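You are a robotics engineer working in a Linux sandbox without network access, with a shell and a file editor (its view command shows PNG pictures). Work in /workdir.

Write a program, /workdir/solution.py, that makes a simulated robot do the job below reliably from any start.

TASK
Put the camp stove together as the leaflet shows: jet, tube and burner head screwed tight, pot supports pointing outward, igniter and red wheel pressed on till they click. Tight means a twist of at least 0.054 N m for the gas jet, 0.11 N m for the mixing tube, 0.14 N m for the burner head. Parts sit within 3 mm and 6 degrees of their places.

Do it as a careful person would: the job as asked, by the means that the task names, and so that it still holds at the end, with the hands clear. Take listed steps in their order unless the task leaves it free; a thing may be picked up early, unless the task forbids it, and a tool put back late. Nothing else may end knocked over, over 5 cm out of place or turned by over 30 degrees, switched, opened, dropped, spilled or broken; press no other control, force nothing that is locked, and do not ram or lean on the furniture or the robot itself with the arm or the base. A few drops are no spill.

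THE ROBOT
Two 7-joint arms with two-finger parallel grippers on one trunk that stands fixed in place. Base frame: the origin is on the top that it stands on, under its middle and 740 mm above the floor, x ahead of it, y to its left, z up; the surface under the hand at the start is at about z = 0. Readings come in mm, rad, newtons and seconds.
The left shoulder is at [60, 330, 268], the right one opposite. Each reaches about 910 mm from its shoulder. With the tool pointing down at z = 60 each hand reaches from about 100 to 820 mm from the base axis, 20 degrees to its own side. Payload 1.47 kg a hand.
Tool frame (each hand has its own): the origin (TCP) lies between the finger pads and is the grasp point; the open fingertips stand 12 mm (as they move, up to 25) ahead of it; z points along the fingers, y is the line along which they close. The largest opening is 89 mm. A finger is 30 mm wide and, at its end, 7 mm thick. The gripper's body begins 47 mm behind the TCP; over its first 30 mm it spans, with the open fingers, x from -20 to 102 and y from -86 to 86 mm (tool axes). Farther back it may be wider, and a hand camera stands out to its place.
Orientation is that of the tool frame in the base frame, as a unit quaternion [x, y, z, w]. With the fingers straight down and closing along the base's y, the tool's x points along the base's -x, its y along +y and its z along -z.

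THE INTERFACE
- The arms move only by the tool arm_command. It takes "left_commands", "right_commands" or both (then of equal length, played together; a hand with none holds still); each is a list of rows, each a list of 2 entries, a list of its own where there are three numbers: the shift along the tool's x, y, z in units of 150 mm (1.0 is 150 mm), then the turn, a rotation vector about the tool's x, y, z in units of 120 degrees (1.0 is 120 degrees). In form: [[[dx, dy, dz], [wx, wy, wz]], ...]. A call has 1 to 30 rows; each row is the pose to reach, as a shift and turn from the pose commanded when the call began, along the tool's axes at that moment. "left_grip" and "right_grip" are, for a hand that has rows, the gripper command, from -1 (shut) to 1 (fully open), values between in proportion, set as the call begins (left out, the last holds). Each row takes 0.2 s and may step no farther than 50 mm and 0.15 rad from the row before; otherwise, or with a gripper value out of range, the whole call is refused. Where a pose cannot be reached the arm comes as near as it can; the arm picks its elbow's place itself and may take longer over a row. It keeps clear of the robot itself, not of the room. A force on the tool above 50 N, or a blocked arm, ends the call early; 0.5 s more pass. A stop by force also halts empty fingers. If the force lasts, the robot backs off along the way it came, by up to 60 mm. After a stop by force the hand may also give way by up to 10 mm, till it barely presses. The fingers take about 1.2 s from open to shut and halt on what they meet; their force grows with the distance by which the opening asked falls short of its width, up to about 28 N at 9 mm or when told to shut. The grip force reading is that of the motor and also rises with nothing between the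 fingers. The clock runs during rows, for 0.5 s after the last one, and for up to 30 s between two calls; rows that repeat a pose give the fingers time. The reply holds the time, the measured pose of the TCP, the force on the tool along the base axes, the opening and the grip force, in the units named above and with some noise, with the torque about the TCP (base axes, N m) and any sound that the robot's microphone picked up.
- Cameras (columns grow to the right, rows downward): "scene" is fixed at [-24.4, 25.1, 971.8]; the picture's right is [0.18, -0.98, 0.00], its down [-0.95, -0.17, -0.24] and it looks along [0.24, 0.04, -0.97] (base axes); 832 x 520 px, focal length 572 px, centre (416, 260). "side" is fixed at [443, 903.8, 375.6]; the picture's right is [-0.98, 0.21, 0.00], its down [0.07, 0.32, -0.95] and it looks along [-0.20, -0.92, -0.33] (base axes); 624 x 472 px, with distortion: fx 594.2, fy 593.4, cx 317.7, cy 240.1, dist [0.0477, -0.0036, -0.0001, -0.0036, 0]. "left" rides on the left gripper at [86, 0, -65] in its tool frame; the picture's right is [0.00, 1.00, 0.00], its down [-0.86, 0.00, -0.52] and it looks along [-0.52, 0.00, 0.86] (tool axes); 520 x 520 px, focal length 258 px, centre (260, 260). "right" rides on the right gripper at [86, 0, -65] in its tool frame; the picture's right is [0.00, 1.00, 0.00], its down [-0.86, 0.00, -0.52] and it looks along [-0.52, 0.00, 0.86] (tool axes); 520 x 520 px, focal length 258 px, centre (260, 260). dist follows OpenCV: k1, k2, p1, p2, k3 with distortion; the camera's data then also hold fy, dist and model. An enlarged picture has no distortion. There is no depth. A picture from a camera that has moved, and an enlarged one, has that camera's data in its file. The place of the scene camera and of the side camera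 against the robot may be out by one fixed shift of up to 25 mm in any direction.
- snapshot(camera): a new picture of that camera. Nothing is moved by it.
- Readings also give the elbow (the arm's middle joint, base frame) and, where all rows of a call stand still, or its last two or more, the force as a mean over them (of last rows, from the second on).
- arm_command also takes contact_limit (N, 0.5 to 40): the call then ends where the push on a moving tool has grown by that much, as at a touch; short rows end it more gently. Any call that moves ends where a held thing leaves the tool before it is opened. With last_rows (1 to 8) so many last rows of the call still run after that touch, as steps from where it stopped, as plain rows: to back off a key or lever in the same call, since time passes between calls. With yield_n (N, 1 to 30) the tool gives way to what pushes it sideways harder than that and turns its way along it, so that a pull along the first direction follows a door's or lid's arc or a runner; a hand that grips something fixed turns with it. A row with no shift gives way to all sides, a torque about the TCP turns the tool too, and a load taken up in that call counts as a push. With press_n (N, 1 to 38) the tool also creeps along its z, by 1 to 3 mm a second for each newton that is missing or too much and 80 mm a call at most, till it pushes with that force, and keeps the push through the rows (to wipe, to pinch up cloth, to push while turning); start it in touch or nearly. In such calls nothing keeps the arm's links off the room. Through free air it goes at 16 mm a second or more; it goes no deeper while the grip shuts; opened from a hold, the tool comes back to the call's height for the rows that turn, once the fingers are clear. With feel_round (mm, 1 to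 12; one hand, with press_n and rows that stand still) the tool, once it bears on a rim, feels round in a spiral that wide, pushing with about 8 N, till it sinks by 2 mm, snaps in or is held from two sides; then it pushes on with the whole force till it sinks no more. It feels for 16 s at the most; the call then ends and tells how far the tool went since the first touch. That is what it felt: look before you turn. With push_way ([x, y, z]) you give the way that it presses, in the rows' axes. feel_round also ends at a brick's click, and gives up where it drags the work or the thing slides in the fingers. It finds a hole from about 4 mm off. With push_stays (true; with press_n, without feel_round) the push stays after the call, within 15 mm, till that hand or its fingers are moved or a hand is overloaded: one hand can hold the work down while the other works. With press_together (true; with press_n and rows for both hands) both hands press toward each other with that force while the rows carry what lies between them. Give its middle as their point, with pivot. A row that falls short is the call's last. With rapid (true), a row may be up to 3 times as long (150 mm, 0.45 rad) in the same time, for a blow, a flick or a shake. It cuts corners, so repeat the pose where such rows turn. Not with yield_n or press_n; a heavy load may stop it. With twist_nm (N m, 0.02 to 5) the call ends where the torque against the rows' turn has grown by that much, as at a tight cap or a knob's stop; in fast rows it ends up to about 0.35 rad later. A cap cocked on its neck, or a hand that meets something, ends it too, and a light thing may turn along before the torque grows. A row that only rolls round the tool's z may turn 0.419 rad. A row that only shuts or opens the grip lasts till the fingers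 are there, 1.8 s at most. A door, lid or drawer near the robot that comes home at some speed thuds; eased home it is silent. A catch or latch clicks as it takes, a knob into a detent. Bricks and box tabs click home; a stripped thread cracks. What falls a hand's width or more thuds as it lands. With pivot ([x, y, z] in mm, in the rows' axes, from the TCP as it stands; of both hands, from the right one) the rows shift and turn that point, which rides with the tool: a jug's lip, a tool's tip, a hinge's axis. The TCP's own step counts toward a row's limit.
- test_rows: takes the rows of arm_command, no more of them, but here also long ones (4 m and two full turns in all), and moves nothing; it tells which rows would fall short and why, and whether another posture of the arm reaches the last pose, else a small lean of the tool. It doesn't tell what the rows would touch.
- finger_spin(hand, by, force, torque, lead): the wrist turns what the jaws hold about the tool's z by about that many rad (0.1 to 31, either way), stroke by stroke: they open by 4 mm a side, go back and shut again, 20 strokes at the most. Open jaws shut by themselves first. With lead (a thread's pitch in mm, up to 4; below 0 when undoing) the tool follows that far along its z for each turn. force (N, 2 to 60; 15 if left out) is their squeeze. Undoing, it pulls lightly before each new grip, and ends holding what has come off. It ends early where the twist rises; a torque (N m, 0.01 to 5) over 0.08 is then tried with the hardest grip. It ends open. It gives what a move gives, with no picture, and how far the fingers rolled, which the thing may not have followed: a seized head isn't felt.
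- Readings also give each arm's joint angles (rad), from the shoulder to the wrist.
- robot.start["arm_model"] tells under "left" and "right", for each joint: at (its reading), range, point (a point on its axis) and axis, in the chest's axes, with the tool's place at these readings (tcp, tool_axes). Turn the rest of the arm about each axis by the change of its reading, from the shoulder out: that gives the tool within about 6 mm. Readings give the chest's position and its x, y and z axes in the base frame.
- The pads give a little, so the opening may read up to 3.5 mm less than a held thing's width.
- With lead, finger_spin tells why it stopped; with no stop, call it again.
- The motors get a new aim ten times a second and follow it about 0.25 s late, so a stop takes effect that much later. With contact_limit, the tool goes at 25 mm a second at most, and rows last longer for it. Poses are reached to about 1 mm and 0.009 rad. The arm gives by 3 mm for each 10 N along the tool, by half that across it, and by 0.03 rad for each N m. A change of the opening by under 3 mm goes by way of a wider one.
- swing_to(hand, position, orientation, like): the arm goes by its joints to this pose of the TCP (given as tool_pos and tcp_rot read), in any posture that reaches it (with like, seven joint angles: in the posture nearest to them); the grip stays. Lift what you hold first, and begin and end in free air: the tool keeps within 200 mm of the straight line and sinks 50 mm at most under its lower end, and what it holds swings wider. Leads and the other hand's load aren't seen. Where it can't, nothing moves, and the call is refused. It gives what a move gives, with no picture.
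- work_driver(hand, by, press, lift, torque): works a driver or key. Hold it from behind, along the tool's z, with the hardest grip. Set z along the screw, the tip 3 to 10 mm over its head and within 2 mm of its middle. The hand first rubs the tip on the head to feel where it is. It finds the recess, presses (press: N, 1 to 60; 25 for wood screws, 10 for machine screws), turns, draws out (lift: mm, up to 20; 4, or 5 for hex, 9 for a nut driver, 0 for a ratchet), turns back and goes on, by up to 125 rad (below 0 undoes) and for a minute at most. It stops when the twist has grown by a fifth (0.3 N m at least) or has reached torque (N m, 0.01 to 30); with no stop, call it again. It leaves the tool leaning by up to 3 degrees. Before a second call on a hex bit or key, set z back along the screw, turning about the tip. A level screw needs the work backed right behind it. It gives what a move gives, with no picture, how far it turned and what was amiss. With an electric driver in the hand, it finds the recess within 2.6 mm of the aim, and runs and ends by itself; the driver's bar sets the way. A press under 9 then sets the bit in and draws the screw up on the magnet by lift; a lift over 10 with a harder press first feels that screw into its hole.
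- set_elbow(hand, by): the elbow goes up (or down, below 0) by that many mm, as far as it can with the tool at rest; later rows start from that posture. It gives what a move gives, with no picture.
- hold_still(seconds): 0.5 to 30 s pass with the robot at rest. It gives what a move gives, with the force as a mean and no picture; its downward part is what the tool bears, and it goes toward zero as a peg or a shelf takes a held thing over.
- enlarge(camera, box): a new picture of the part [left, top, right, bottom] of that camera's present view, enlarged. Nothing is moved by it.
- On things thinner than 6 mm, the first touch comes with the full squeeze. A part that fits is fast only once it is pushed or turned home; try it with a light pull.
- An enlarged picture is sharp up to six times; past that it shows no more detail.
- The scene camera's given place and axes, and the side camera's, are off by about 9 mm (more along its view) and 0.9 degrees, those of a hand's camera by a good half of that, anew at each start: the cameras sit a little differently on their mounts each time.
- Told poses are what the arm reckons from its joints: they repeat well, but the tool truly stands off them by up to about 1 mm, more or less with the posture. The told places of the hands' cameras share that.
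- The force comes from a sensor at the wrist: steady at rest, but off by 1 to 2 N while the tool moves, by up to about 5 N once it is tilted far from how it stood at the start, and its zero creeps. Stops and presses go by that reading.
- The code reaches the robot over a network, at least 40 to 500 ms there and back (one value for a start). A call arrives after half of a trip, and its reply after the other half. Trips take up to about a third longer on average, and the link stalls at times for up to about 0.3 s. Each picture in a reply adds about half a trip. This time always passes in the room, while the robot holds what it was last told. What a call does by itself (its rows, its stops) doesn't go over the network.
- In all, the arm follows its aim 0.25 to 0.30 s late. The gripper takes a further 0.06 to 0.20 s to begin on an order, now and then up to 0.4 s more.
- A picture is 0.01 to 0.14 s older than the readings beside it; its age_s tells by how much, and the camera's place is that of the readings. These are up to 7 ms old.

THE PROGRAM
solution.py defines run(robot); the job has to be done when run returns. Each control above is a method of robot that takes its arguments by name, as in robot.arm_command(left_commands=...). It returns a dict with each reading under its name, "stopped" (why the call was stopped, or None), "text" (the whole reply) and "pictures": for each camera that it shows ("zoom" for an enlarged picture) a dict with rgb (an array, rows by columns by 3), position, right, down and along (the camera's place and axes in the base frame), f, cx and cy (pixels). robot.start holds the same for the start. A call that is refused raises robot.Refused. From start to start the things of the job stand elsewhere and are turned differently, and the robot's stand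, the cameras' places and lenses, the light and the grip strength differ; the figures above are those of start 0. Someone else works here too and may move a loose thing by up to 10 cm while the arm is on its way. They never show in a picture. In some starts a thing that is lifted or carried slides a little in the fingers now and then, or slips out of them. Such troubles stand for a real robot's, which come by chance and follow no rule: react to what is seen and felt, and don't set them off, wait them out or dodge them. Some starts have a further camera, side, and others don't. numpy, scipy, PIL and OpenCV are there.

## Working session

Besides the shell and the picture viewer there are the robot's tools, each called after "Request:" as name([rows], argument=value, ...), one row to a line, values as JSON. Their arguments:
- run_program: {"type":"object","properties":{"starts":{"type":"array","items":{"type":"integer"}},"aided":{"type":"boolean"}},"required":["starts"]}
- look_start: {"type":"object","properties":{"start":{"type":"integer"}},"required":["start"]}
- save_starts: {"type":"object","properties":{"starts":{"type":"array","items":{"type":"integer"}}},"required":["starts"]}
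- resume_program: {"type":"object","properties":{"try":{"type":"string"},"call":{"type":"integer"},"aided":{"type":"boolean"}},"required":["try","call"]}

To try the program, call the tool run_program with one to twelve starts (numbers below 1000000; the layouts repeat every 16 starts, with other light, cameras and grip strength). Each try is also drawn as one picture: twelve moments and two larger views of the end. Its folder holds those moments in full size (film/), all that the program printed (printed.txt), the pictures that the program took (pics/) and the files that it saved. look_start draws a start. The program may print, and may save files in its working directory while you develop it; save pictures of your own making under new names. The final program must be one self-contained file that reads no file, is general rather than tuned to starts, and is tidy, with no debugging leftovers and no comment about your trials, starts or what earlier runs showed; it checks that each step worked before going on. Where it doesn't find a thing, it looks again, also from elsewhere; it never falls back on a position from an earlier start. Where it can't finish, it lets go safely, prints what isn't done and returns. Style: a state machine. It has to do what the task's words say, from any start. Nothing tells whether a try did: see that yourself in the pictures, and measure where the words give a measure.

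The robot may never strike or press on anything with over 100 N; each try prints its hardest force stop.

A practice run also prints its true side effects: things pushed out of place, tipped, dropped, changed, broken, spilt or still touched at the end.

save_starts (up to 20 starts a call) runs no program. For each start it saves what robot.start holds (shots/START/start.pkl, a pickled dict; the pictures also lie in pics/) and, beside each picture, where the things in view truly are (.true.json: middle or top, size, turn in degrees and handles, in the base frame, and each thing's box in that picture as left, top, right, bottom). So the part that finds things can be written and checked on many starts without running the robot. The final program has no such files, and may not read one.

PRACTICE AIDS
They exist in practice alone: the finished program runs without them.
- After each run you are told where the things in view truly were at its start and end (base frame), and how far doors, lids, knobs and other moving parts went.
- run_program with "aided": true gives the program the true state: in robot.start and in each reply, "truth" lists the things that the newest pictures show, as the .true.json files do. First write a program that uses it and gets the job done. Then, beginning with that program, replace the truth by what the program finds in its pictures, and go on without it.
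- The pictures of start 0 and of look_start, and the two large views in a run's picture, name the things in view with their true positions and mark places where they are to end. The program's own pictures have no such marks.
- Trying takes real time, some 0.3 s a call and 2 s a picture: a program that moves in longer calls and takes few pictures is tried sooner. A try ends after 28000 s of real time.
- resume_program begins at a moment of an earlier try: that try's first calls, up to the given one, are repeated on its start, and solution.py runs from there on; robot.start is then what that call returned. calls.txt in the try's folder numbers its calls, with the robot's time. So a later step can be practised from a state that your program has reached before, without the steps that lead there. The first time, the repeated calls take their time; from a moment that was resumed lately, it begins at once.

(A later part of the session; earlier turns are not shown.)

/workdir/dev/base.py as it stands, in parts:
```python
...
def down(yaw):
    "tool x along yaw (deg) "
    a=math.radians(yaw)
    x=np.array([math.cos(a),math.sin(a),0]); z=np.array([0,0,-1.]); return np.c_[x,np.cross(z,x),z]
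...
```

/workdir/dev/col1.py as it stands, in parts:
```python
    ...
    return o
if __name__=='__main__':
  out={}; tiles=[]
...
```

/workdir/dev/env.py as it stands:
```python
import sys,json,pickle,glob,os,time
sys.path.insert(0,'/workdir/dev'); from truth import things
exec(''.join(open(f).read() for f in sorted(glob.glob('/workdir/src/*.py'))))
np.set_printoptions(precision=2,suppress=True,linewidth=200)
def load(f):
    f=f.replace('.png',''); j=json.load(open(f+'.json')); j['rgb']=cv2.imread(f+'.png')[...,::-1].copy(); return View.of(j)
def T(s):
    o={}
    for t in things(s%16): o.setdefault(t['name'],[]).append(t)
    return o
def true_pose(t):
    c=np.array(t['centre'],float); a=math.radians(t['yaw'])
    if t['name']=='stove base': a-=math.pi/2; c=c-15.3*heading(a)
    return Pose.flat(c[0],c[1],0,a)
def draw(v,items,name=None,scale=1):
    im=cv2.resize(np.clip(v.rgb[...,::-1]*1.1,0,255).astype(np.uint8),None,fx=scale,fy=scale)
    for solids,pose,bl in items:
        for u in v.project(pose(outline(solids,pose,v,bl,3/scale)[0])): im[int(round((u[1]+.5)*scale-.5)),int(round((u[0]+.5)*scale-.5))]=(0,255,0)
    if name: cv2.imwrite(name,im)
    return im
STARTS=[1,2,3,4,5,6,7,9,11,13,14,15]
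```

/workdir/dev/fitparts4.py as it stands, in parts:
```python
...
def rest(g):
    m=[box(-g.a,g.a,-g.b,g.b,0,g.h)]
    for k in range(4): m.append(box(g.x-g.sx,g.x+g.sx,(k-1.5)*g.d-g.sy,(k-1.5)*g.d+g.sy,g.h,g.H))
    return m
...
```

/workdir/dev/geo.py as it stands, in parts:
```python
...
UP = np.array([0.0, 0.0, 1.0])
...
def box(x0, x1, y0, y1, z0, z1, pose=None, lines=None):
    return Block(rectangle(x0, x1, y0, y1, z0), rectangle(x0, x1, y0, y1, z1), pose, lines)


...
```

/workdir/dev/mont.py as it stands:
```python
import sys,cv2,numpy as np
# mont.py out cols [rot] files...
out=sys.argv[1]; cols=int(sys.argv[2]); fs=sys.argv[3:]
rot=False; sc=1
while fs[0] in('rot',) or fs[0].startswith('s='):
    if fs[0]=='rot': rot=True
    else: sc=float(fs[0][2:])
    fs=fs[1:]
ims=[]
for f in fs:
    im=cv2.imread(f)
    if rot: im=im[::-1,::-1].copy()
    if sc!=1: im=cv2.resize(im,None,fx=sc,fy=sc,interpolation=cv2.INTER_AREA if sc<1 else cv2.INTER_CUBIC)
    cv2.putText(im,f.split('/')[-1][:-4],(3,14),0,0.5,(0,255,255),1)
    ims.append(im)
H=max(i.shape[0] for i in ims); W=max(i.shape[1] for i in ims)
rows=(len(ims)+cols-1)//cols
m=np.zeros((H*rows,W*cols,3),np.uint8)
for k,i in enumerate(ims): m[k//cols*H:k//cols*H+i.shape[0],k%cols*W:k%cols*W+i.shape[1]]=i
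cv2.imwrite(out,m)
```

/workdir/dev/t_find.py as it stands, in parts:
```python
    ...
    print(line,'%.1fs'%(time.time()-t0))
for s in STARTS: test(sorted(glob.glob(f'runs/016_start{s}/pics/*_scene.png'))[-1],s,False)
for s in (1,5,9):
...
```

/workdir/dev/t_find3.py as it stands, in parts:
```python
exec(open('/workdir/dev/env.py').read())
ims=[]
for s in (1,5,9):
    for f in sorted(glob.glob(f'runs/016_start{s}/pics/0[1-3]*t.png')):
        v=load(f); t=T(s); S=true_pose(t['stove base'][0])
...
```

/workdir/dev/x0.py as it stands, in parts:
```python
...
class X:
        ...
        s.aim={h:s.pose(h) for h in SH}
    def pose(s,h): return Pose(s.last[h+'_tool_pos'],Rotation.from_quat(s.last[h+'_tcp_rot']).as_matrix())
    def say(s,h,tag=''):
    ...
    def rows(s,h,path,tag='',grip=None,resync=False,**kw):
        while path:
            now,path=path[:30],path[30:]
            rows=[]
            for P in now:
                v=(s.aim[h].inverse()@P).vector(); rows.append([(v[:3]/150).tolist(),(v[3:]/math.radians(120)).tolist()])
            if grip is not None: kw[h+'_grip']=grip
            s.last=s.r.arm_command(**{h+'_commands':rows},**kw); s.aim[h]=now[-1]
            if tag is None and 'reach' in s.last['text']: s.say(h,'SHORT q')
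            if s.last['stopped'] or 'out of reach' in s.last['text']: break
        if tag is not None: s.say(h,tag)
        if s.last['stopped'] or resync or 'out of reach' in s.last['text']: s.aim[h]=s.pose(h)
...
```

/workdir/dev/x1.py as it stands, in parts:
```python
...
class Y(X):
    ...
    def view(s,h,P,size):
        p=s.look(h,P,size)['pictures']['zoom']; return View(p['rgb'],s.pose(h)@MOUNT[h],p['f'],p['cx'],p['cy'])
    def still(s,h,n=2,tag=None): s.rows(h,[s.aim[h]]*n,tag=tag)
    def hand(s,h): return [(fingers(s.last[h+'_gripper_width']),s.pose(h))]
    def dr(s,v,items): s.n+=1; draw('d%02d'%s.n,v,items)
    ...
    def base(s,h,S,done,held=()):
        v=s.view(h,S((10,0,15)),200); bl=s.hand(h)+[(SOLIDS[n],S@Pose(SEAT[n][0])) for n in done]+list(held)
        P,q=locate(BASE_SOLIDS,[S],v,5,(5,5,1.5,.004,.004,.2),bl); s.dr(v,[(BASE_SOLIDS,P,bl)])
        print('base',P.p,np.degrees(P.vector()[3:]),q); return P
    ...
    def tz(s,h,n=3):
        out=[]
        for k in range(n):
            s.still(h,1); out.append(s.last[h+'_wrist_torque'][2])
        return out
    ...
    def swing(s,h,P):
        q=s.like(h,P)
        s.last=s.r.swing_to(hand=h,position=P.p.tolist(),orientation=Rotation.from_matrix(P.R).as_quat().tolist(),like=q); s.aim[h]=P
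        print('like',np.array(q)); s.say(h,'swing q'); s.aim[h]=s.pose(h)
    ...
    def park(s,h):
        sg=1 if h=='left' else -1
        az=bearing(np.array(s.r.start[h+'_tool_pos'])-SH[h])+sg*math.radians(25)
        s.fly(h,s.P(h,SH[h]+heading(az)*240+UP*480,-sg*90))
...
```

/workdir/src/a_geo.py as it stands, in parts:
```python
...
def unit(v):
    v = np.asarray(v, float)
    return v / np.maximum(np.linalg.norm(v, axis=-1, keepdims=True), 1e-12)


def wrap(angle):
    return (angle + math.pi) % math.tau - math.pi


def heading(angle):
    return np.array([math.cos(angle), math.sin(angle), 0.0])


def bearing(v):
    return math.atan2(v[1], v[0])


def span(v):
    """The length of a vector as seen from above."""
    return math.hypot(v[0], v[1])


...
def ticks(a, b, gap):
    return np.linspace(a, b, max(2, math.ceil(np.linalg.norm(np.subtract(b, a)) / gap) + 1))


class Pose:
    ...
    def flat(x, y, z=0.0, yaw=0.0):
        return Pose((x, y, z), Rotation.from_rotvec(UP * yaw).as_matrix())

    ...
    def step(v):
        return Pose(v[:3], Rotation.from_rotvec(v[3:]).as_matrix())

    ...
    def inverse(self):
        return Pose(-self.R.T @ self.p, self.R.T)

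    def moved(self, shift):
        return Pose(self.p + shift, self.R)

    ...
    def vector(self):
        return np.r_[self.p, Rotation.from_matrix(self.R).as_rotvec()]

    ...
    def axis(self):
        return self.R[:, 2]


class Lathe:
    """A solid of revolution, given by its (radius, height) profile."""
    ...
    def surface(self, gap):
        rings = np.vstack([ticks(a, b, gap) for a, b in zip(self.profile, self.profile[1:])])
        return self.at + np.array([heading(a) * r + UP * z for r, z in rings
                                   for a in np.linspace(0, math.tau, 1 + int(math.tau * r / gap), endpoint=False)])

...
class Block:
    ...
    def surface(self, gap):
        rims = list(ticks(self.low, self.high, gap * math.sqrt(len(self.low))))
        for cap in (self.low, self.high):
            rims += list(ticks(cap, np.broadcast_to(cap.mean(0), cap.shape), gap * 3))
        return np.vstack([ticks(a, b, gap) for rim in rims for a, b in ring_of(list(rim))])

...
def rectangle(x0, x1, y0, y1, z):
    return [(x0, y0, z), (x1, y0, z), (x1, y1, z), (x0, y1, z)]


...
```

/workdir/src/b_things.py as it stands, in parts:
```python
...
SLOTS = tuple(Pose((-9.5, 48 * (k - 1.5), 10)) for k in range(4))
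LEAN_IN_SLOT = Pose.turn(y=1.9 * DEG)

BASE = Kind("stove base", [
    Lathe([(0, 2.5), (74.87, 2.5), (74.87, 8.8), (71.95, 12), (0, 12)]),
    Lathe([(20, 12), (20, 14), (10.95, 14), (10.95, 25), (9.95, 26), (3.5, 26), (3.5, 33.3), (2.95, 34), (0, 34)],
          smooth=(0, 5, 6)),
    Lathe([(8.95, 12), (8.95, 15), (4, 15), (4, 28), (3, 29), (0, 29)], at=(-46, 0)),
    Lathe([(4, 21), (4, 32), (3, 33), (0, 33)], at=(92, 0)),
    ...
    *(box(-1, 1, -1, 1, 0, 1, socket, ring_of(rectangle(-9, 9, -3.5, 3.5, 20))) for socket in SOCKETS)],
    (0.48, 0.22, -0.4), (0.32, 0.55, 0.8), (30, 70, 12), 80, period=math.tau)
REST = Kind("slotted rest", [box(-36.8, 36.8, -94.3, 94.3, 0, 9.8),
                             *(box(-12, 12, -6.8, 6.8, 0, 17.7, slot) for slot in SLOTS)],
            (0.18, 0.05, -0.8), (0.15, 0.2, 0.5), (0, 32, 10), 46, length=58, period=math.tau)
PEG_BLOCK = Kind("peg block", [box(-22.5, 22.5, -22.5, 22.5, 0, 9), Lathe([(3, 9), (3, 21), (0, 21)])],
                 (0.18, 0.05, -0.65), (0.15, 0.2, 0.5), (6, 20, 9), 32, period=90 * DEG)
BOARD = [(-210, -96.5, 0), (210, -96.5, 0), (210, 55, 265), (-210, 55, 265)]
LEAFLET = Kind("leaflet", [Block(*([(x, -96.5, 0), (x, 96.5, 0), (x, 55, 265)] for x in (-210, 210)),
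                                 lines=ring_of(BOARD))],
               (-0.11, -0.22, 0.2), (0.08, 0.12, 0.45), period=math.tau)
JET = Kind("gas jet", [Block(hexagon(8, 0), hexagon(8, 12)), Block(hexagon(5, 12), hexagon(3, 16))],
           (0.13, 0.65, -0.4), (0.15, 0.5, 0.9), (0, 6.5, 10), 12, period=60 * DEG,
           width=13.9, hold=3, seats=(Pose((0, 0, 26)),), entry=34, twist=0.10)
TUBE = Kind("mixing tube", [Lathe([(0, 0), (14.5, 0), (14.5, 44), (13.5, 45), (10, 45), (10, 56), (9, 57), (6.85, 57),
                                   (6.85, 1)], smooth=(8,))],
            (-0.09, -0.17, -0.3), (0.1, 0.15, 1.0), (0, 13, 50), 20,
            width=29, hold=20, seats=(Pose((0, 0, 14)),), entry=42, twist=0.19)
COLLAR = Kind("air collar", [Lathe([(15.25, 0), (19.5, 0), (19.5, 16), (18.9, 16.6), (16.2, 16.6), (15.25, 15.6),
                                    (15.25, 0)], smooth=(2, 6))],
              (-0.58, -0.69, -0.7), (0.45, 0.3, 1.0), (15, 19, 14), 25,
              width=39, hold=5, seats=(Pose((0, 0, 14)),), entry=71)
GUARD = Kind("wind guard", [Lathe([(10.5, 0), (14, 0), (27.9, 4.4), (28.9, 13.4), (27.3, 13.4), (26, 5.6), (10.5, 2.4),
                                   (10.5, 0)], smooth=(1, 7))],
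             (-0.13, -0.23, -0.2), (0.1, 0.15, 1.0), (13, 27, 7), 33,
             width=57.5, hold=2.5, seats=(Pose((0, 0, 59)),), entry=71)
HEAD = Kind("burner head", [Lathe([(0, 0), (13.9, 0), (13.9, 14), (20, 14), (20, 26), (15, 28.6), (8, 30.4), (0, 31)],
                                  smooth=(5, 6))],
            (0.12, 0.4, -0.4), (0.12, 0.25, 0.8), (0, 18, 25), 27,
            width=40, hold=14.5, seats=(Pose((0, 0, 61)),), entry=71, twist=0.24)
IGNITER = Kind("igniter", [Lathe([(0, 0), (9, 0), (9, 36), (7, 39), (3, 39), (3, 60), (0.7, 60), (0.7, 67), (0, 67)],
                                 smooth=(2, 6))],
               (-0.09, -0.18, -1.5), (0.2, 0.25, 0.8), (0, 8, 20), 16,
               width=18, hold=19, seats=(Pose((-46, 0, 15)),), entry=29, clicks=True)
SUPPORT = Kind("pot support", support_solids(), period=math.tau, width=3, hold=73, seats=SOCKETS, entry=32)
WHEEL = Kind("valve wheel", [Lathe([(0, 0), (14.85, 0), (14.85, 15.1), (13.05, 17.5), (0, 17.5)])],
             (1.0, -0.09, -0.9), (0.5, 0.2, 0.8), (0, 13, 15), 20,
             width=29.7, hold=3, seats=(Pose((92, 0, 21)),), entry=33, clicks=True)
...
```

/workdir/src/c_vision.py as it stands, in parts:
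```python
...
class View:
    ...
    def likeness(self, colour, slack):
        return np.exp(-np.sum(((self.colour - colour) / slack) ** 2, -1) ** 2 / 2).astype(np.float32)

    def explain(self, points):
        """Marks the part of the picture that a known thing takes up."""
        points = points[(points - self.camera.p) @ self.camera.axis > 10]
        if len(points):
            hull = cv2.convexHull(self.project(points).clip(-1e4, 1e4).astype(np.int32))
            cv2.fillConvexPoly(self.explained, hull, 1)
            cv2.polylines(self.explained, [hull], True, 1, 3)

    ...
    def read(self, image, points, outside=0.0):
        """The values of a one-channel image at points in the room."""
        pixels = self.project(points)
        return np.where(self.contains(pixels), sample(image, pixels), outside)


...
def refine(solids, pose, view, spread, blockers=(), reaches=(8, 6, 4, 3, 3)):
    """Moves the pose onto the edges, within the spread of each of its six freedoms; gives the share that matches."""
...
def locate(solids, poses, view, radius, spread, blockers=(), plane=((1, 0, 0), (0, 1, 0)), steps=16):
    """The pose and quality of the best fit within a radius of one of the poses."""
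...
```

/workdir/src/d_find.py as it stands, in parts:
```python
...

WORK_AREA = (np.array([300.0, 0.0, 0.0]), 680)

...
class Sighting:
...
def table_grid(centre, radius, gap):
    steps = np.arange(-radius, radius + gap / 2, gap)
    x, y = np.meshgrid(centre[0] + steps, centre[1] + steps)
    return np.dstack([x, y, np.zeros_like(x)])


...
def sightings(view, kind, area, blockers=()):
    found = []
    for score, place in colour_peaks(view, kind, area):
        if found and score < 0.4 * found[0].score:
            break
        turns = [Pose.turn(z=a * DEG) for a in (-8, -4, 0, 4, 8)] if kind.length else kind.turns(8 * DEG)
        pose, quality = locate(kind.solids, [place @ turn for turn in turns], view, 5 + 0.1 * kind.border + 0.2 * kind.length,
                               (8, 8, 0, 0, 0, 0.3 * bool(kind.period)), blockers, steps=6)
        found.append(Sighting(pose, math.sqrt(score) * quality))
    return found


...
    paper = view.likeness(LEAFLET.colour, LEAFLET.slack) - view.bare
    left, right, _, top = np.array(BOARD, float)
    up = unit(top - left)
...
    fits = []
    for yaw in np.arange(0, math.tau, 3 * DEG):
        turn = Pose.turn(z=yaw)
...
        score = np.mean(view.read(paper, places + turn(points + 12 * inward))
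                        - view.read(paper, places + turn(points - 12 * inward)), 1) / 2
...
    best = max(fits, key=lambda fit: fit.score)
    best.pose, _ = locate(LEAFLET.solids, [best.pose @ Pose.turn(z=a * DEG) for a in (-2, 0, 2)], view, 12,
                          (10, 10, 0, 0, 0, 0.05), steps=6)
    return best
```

```bash
cd /workdir; cat > src/e_arm.py <<'E'
# ---------------------------------------------------------------- one arm with its gripper and camera

FLIP = Pose.turn(x=math.pi)
FULL_OPENING = 88.9
CAMERA_TILT = math.atan2(0.5177, 0.8556)
CAMERA_MOUNT = Pose((86, 0, -65)) @ Pose.turn(y=-CAMERA_TILT) @ Pose.turn(z=90 * DEG)
ROLL_RANGE = 160 * DEG


class Blocked(Exception):
    """A move was refused, fell short or met something."""


class Lost(Exception):
    """The part is no longer in the fingers."""


def downward(point, yaw):
    return Pose.flat(*point, yaw) @ FLIP


def fingertips(opening):
    """How far ahead of the TCP the fingertips stand; they swing on links."""
    return math.sqrt(55 ** 2 - (opening / 2 - 9) ** 2) - 29.9


def hand_prisms(opening):
    """The room that the hand takes: rows of least x, most x, most |y| and most z, open toward the wrist."""
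    tip, side = fingertips(opening), opening / 2
    return np.array([(-15, 15, side + 8, tip), (-16, 16, side + 15, tip - 18), (-19, 19, side + 43, tip - 38),
                     (-45, 45, 66, -77), (60, 104, 18, -47), (-70, 70, 70, -170)])


def hand_gap(tool, opening, cloud):
    """The least distance between the hand at this pose and a cloud of points."""
    x, y, z = tool.inverse()(cloud).T
    x0, x1, y1, z1 = hand_prisms(opening).T[..., None]
    outside = [np.maximum(x0 - x, x - x1), np.abs(y) - y1, z - z1]
    return math.sqrt(sum(d.clip(0) ** 2 for d in outside).min(initial=200 ** 2))


class Arm:
    def __init__(self, robot, side, readings):
        self.robot, self.side, self.readings = robot, side, readings
        self.outward = 1 if side == "left" else -1
        self.shoulder = np.array(robot.start["arm_model"][side]["point"][0]) * (1, 1, 0)
        self.aim = self.pose
        self.mount = CAMERA_MOUNT
        self.load = None
        self.sounds = ""
        self.parked = False
        away = self.polar(self.pose)[1] + self.outward * 25 * DEG
        self.parking = self.at_polar(240, away, 480, -self.outward * 90 * DEG)

    def reading(self, name):
        return self.readings[f"{self.side}_{name}"]

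    @property
    def pose(self):
        return Pose(self.reading("tool_pos"), Rotation.from_quat(self.reading("tcp_rot")).as_matrix())

    @property
    def opening(self):
        return self.reading("gripper_width")

    @property
    def twist(self):
        """The torque against a clockwise turn of the hand that points down."""
        return self.reading("wrist_torque")[2]

    def polar(self, tool):
        """Radius, azimuth and height about the shoulder, and the hand's yaw from the azimuth."""
        offset = tool.p - self.shoulder
        return np.array([span(offset), bearing(offset), offset[2], wrap(tool.yaw - bearing(offset))])

    def at_polar(self, radius, azimuth, height, roll):
        return downward(self.shoulder + heading(azimuth) * radius + UP * height, azimuth + roll)

    def posture(self, tool):
        """The joint angles with the elbow upright, and the distance from shoulder to wrist."""
        radius, azimuth, height, roll = self.polar(tool)
        pitch = math.atan2(tool.axis @ heading(azimuth), tool.axis[2]) % math.tau
        out = radius - 247 * math.sin(pitch) + 76 * math.cos(pitch)
        up = height - 268 - 247 * math.cos(pitch) - 76 * math.sin(pitch)
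        upper, fore = 297.7, 351.2
        bend = math.acos(np.clip((out ** 2 + up ** 2 - upper ** 2 - fore ** 2) / (2 * upper * fore), -1, 1))
        lift = math.atan2(out, up) - math.atan2(fore * math.sin(bend), upper + fore * math.cos(bend)) - 0.1773
        bend += 0.3998
        joints = [-self.outward * azimuth, lift, 0, bend, 0, pitch - lift - bend, self.outward * roll]
        return [float(q) for q in joints], math.hypot(out, up)

    def reaches(self, tool):
        radius, _, _, roll = self.polar(tool)
        wrist = span(tool((0, 0, -247)) - self.shoulder)
        return (abs(roll) <= ROLL_RANGE + 1e-6 and wrist >= 218 and self.posture(tool)[1] <= 634
                and radius >= (100 if abs(roll) < 90 * DEG else 140))

    def call(self, control, **arguments):
        try:
            reply = getattr(self.robot, control)(**arguments)
        except self.robot.Refused as refusal:
            raise Blocked(f"{control} was refused: {refusal}")
        self.readings.update(reply)
        self.sounds += "".join(line for line in reply["text"].splitlines() if line.startswith("heard"))
        return reply["stopped"] or ("out of reach" if "out of reach" in reply["text"] else "")

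    def check_load(self):
        if self.load and self.opening < 1:
            raise Lost(f"the {self.load.kind.name} has left the fingers")

    def follow(self, path, opening=None, **options):
        """Plays the poses as rows. Tells whether the touch or twist asked for in the options ended them."""
        if opening is not None:
            options[f"{self.side}_grip"] = float(np.clip(2 * opening / FULL_OPENING - 1, -1, 1))
        for first in range(0, len(path), 30):
            start, poses = self.aim, path[first:first + 30]
            steps = [(start.inverse() @ pose).vector() for pose in poses]
            rows = [[(step[:3] / 150).tolist(), (step[3:] / (120 * DEG)).tolist()] for step in steps]
            stop = self.call("arm_command", **{f"{self.side}_commands": rows}, **options)
            touched = "as much as was asked" in stop
            if touched:
                way = unit(poses[-1].p - start.p)
                self.aim = Pose(start.p + way * ((self.pose.p - start.p) @ way), self.pose.R)
            else:
                self.aim = self.pose if stop or "press_n" in options else poses[-1]
            self.check_load()
            if touched or "torque grew" in stop:
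                return True
            if stop:
                raise Blocked(stop)
        return False

    def line(self, goal, step=45, **options):
        start = self.aim
        way = (start.inverse() @ goal).vector()
        count = max(1, math.ceil(max(np.linalg.norm(way[:3]) / step, np.linalg.norm(way[3:]) / 0.13)))
        return self.follow([start @ Pose.step(way * (k + 1) / count) for k in range(count)], **options)

    def roll(self, angle, step=0.41, pause=0, **options):
        """Turns about the tool's axis; clockwise from above is positive."""
        count = max(1, math.ceil(abs(angle) / step))
        turns = [0] * pause + [angle * (k + 1) / count for k in range(count)]
        return self.follow([self.aim @ Pose.turn(z=turn) for turn in turns], **options)

    def stay(self, rows=1, **options):
        self.follow([self.aim] * rows, **options)

    def set_fingers(self, opening):
        if opening > 0:
            self.load = None
        self.stay(opening=opening)

    def centre_on(self, point):
        """Takes out the sideways error with which the arm has come to rest over a point."""
        for _ in range(2):
            error = (point - self.pose.p) * (1, 1, 0)
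            if span(error) < 0.5:
                break
            self.follow([self.aim.moved(error)] * 2)

    def swing(self, goal):
        self.parked = False
        stop = self.call("swing_to", hand=self.side, position=goal.p.tolist(),
                         orientation=Rotation.from_matrix(goal.R).as_quat().tolist(), like=self.posture(goal)[0])
        self.aim = self.pose if stop else goal
        self.check_load()
        if stop:
            raise Blocked(stop)

    def look(self, point, size):
        """A picture, from rest, of a patch of about this size around a point."""
        self.stay()
        camera = self.pose @ self.mount
        x, y, depth = camera.inverse()(point)
        scale = 257.7 / max(depth, 20)
        half = int(np.clip(scale * size / 2, 44, 260))
        u, v = (int(np.clip(260 + scale * offset, half, 520 - half)) for offset in (x, y))
        reply = self.robot.enlarge(camera=self.side, box=[u - half, v - half, u + half, v + half])
        return View.of(reply["pictures"]["zoom"], camera)

    def fingers(self):
        """The fingers, as something that hides things from the camera."""
        tip, side = fingertips(self.opening), self.opening / 2
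        return [box(-15.5, 15.5, y, y + 13, tip - 70, tip + 0.5) for y in (side, -side - 13)], self.pose

    def hand_clouds(self):
        tip, side = fingertips(self.opening), self.opening / 2
        return [self.pose(rectangle(-17, 17, y * side, y * (side + 14), tip + 2)
                          + rectangle(-22, 22, y * (side - 10), y * (side + 50), -47)) for y in (1, -1)] + [
            self.pose(rectangle(-45, 30, -90, 90, -47) + rectangle(-70, 30, -70, 70, -300))]


E
cat >> src/d_find.py <<'E'
E
cat > src/f_table.py <<'E'
# ---------------------------------------------------------------- where everything is

def column(centre, radius, bottom, top):
    return Lathe([(radius, bottom), (radius, top), (0, top)], at=centre).surface(18)


CAMERA_POST = [column((0, 0), 50, 0, 80), box(-60, 67, -24, 24, 78, 107).surface(12)]


@dataclass(eq=False)
class Thing:
    kind: Kind
    place: Pose = None      # relative to what it is on; None while it has not been found
    on: object = None       # the base, the rest or an arm; None on the table
    done: bool = False

    @property
    def pose(self):
        return self.on.pose @ self.place if self.on else self.place

    @property
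    def known(self):
        return self.place is not None and (not isinstance(self.on, Thing) or self.on.known)

    @property
    def middle(self):
        return self.pose(self.kind.middle)

    @property
    def cloud(self):
        return self.pose(self.kind.cloud)

    @property
    def shape(self):
        return self.kind.solids, self.pose

    def put(self, place, on=None):
        self.place, self.on = place, on


class Table:
    def __init__(self, arms):
        self.arms = arms
        self.base, self.rest, self.leaflet = Thing(BASE), Thing(REST), Thing(LEAFLET)
        supports = [Thing(SUPPORT, slot @ LEAN_IN_SLOT, self.rest) for slot in SLOTS]
        plainest_first = [Thing(kind) for kind in (PEG_BLOCK, HEAD, GUARD, WHEEL, COLLAR, TUBE, IGNITER, JET)]
        self.things = [self.leaflet, self.base, self.rest, *supports, *plainest_first]
        self.fixtures = CAMERA_POST + [column(arm.shoulder, 66, 0, 300) for arm in arms]

    def on(self, holder):
        return [thing for thing in self.things if thing.on is holder and thing.known]

    def missing(self):
        return [thing for thing in self.things if thing.place is None]

    def obstacles(self, arm, near, but=None):
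        """Points of everything near a place that the arm's hand has to keep off."""
        clouds = [thing.cloud for thing in self.things if thing.known and thing is not but and thing.on is not arm]
        clouds += [column(other.parking.p, 75, 440, 700) for other in self.arms if other is not arm]
        cloud = np.vstack(clouds + self.fixtures)
        return cloud[np.linalg.norm((cloud - near)[:, :2], axis=1) < 260]

    def blockers(self, arm, thing):
        """What may hide a thing from the arm's camera."""
        return [arm.fingers()] + [other.shape for other in self.things if other is not thing and other.known
                                  and other is not self.leaflet and span(other.pose.p - thing.pose.p) < 130]

    def explain_robot(self, view):
        for cloud in CAMERA_POST:
            view.explain(cloud)
        for arm in self.arms:
            view.explain(np.vstack([column(arm.shoulder, 66, 0, 10), column(arm.shoulder, 45, 0, 300)]))
            view.explain(column(arm.shoulder - (75, 0, 0), 30, 0, 50))
            for cloud in arm.hand_clouds():
                view.explain(cloud)
            if np.linalg.norm(view.camera.p - arm.pose(CAMERA_MOUNT.p)) > 50:
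                view.explain(arm.pose(rectangle(0, 115, -30, 30, -35) + rectangle(0, 115, -30, 30, -110)))

    def update(self, view, area, only_missing=False):
        """Finds the things that stand in the area anew, and gives those that were seen."""
        self.explain_robot(view)
        seen = []
        for thing in self.things:
            if thing is self.leaflet:
                self.update_leaflet(view, area, only_missing)
            elif thing.on is None and (not thing.known or not only_missing and span(thing.pose.p - area[0]) < area[1]):
                if self.update_thing(thing, view, area):
                    seen.append(thing)
            for shown in ([thing] + self.on(thing) if thing.known and thing.on is None else []):
                view.explain(shown.cloud)
        return seen

    def update_thing(self, thing, view, area):
        def expected(sighting):
            return thing.known and span(sighting.pose.p - thing.pose.p) < 25

        def merit(sighting):
            return sighting.score + 0.15 * expected(sighting) + 0.1 * (thing is self.base)

        best = max(sightings(view, thing.kind, area), key=merit, default=None)
        if best is None or merit(best) < 0.38:
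            return False
        if thing is self.rest:
            best.pose = self.rest_way_round(best.pose, view)
        thing.place = best.pose
        return True

    def rest_way_round(self, pose, view):
        def merit(candidate):
            if self.rest.known:
                return math.cos(candidate.yaw - self.rest.pose.yaw)
            return refine(REST.solids, candidate, view, (1, 1, 0, 0, 0, 0.01))[1] + np.mean(
                [refine(SUPPORT.solids, candidate @ slot @ LEAN_IN_SLOT, view, (2, 2, 0, 0, 0, 0), reaches=(3, 3))[1]
                 for slot in SLOTS])

        return max((pose, pose @ Pose.turn(z=math.pi)), key=merit)

    def update_leaflet(self, view, area, only_missing):
        if not self.leaflet.known:
            sighting = sight_leaflet(view)
            self.leaflet.place = sighting.pose if sighting.score > 0.6 else None
        elif not only_missing and np.linalg.norm(self.leaflet.cloud - area[0], axis=1).min() < area[1]:
            pose, quality = locate(LEAFLET.solids, [self.leaflet.pose], view, 14, (3, 10, 0, 0, 0, 0.01), steps=8)
            if quality > 0.6:
                self.leaflet.place = pose

    def shift(self, by):
        for thing in self.on(None):
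            thing.place = thing.place.moved(by)


E
python - <<'E'
p='/workdir/src/d_find.py'; s=open(p).read()
a=s.index('def sight_leaflet'); 
s=s[:a]+'''def sight_leaflet(view):
    """The leaflet, told by paper just inside its board's outline and bare table just outside."""
    paper = view.likeness(LEAFLET.colour, LEAFLET.slack) - view.bare
    left, right, _, top = np.array(BOARD, float)
    up = unit(top - left)
    rim = [(point, up) for point in ticks(left, right, 30)[1:-1]]
    rim += [(corner + up * height, unit(other - corner)) for corner, other in ((left, right), (right, left))
            for height in ticks(15, 200, 25)]
    points, inward = (np.array(values) for values in zip(*rim))
    grid = table_grid(*WORK_AREA, 12).reshape(-1, 3)
    fits = []
    for yaw in np.arange(0, math.tau, 3 * DEG):
        turn = Pose.turn(z=yaw)
        across, behind, _ = ((grid - WORK_AREA[0]) @ turn.R).T
        places = grid[(behind > 50) & (behind < 550) & (np.abs(across) < 400), None]
        score = np.mean(view.read(paper, places + turn(points + 12 * inward))
                        - view.read(paper, places + turn(points - 12 * inward)), 1) / 2
        fits.append(Sighting(turn.moved(places[score.argmax(), 0]), score.max()))
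    best = max(fits, key=lambda fit: fit.score)
    best.pose, _ = locate(LEAFLET.solids, [best.pose @ Pose.turn(z=a * DEG) for a in (-2, 0, 2)], view, 12,
                          (10, 10, 0, 0, 0, 0.05), steps=6)
    return best


'''
s=s.replace("    kind: Kind\n","").replace("Sighting(kind, pose,","Sighting(pose,").replace("np.array([350.0, 0.0, 0.0]), 650","np.array([300.0, 0.0, 0.0]), 680")
open(p,'w').write(s)
p='/workdir/src/b_things.py'; s=open(p).read()
s=s.replace("(0.58, 0.3, -0.45), (0.25, 0.5, 0.7)","(0.48, 0.22, -0.4), (0.32, 0.55, 0.8)").replace("SMALL_PARTS = (JET, TUBE, COLLAR, GUARD, HEAD, IGNITER, WHEEL)\n","")
open(p,'w').write(s)
E
cat > dev/t_table.py <<'E'
exec(open('/workdir/dev/env.py').read())
class Fake:
    def __init__(s,st): s.start=pickle.load(open(f'/workdir/shots/{st}/start.pkl','rb'))
def world(s,parked=True):
    r=Fake(s); rd=dict(r.start); arms=[Arm(r,h,rd) for h in('left','right')]
    if parked:
        for a in arms: setpose(a,a.parking)
    return arms,Table(arms)
def setpose(a,P): a.readings[a.side+'_tool_pos']=P.p; a.readings[a.side+'_tcp_rot']=Rotation.from_matrix(P.R).as_quat(); a.aim=P
def report(tb,t,d):
    o=''
    for th in tb.things:
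        if th.on is None:
            P=true_pose(t[th.kind.name][0]); o+=f' {th.kind.name[-4:]} '+('--' if not th.known else '%2.0f'%span(th.pose.p-P.p-d)+('/%.0f'%math.degrees(wrap(th.pose.yaw-P.yaw)) if th.kind.period>6 else ''))
    return o
if __name__=='__main__':
  for s in range(16):
    for parked in (True,False):
        if parked and s not in STARTS or not parked and s in STARTS: continue
        arms,tb=world(s,parked); t0=time.time(); t=T(s)
        v=load(sorted(glob.glob(f'runs/016_start{s}/pics/*_scene.png'))[-1]) if parked else View.of(Fake(s).start['pictures']['scene'])
        tb.update(v,WORK_AREA); d=tb.base.pose.p-true_pose(t['stove base'][0]).p if tb.base.known else 0
        print(s,'P' if parked else 'S',report(tb,t,d),'%.1fs'%(time.time()-t0))
        if s in(1,7): im=v.rgb[...,::-1].copy(); im[v.explained>0,1]=200; cv2.imwrite(f'/tmp/e{s}.png',im)
  for s in (1,5,9):
    for f in sorted(glob.glob(f'runs/016_start{s}/pics/0[1-3]*t.png')):
        arms,tb=world(s); v=load(f); setpose(arms['right' in f],v.camera@CAMERA_MOUNT.inverse()); tb.update(v,WORK_AREA); print(s,f[-13:],report(tb,T(s),0))
        if s==1 and '012' in f: im=v.rgb[...,::-1].copy(); im[v.explained>0,1]=200; cv2.imwrite(f'/tmp/eh.png',im)
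E
export OMP_NUM_THREADS=1 OPENBLAS_NUM_THREADS=1; time python dev/t_table.py; python dev/mont.py /tmp/m.png 3 s=0.6 /tmp/e1.png /tmp/e7.png /tmp/eh.png
```

```text
0 S  flet  6/-0 base  0/-3 rest  7/-0 lock  6 head  5 uard  7 heel  2 llar  4 tube  5 iter  5  jet  2 3.7s
1 P  flet  5/0 base  0/1 rest  3/0 lock  2 head  2 uard  6 heel  3 llar  2 tube  5 iter 606  jet  4 3.6s
2 P  flet  1/-0 base  0/-0 rest  3/-0 lock  2 head  1 uard  1 heel  1 llar  0 tube  2 iter  4  jet  4 3.6s
3 P  flet  2/-0 base  0/-0 rest  3/0 lock  1 head  0 uard  1 heel  1 llar  2 tube  1 iter  1  jet  4 3.9s
4 P  flet 11/0 base  0/1 rest  3/0 lock  3 head  3 uard  1 heel  5 llar  4 tube  2 iter  3  jet  3 3.9s
5 P  flet  4/-1 base  0/-0 rest  3/0 lock  1 head  0 uard  1 heel  0 llar  3 tube  3 iter  2  jet  1 3.9s
6 P  flet  3/-0 base  0/1 rest  2/0 lock  1 head  2 uard  1 heel  1 llar  1 tube  1 iter  2  jet  2 3.7s
7 P  flet  4/2 base  0/0 rest  2/0 lock  2 head  2 uard  8 heel  2 llar  5 tube  4 iter  4  jet  1 4.2s
8 S  flet  5/0 base  0/1 rest  4/0 lock  2 head  1 uard  5 heel  4 llar  4 tube  2 iter  2  jet  4 4.0s
9 P  flet  5/-1 base  0/-1 rest  5/-0 lock  2 head  2 uard  2 heel  3 llar  3 tube  2 iter  1  jet  5 4.6s
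10 S  flet -- base  0/0 rest  1/0 lock  1 head  2 uard  2 heel  3 llar  6 tube  2 iter  2  jet  3 3.8s
11 P  flet  4/-0 base  0/1 rest  4/0 lock  2 head  2 uard  3 heel  7 llar  1 tube  4 iter  4  jet  1 3.6s
12 S  flet  9/1 base  0/1 rest  2/1 lock  2 head  2 uard  2 heel  3 llar  4 tube -- iter  4  jet  4 3.5s
13 P  flet  4/-0 base  0/1 rest  4/0 lock  4 head  3 uard  4 heel  7 llar  2 tube  3 iter  3  jet  5 3.5s
14 P  flet 16/-1 base  0/1 rest 11/2 lock 11 head  6 uard  8 heel 16 llar  6 tube  8 iter 11  jet 11 4.1s
15 P  flet  2/1 base  0/0 rest  5/1 lock  2 head  5 uard  7 heel  7 llar  5 tube  4 iter  3  jet  4 3.8s
1 /012_left.png  flet -- base  7/0 rest -- lock  8 head  6 uard  6 heel 10 llar  5 tube  7 iter  6  jet --
1 /017_left.png  flet -- base -- rest -- lock -- head  7 uard  7 heel -- llar  6 tube  6 iter  7  jet --
1 024_right.png  flet -- base  4/-0 rest  2/-1 lock  2 head -- uard -- heel  5 llar -- tube -- iter  3  jet  3
1 030_right.png  flet -- base 12/-0 rest -- lock  5 head -- uard -- heel  7 llar -- tube -- iter  9  jet --
5 /012_left.png  flet -- base  9/-0 rest -- lock  6 head  7 uard 14 heel  6 llar 12 tube 11 iter 12  jet  9
5 /017_left.png  flet -- base 12/0 rest -- lock 14 head 10 uard 12 heel 12 llar  8 tube  6 iter 12  jet 14
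5 024_right.png  flet -- base -- rest  7/-0 lock  8 head -- uard -- heel  7 llar -- tube -- iter --  jet  4
5 030_right.png  flet -- base -- rest  6/-0 lock 11 head -- uard -- heel -- llar -- tube -- iter --  jet --
9 /011_left.png  flet -- base  5/-0 rest  5/-0 lock  4 head  4 uard 10 heel  6 llar  5 tube -- iter  3  jet 10
9 /017_left.png  flet -- base  5/-0 rest 10/1 lock  5 head  4 uard  7 heel  5 llar  4 tube  6 iter --  jet  6
9 024_right.png  flet -- base  5/-0 rest  5/-0 lock  6 head  5 uard -- heel -- llar -- tube -- iter  5  jet --
9 030_right.png  flet -- base 19/-1 rest 11/-0 lock 10 head 12 uard -- heel -- llar -- tube -- iter 14  jet --
real	1m47.150s
user	1m45.057s
sys	0m2.184s
```

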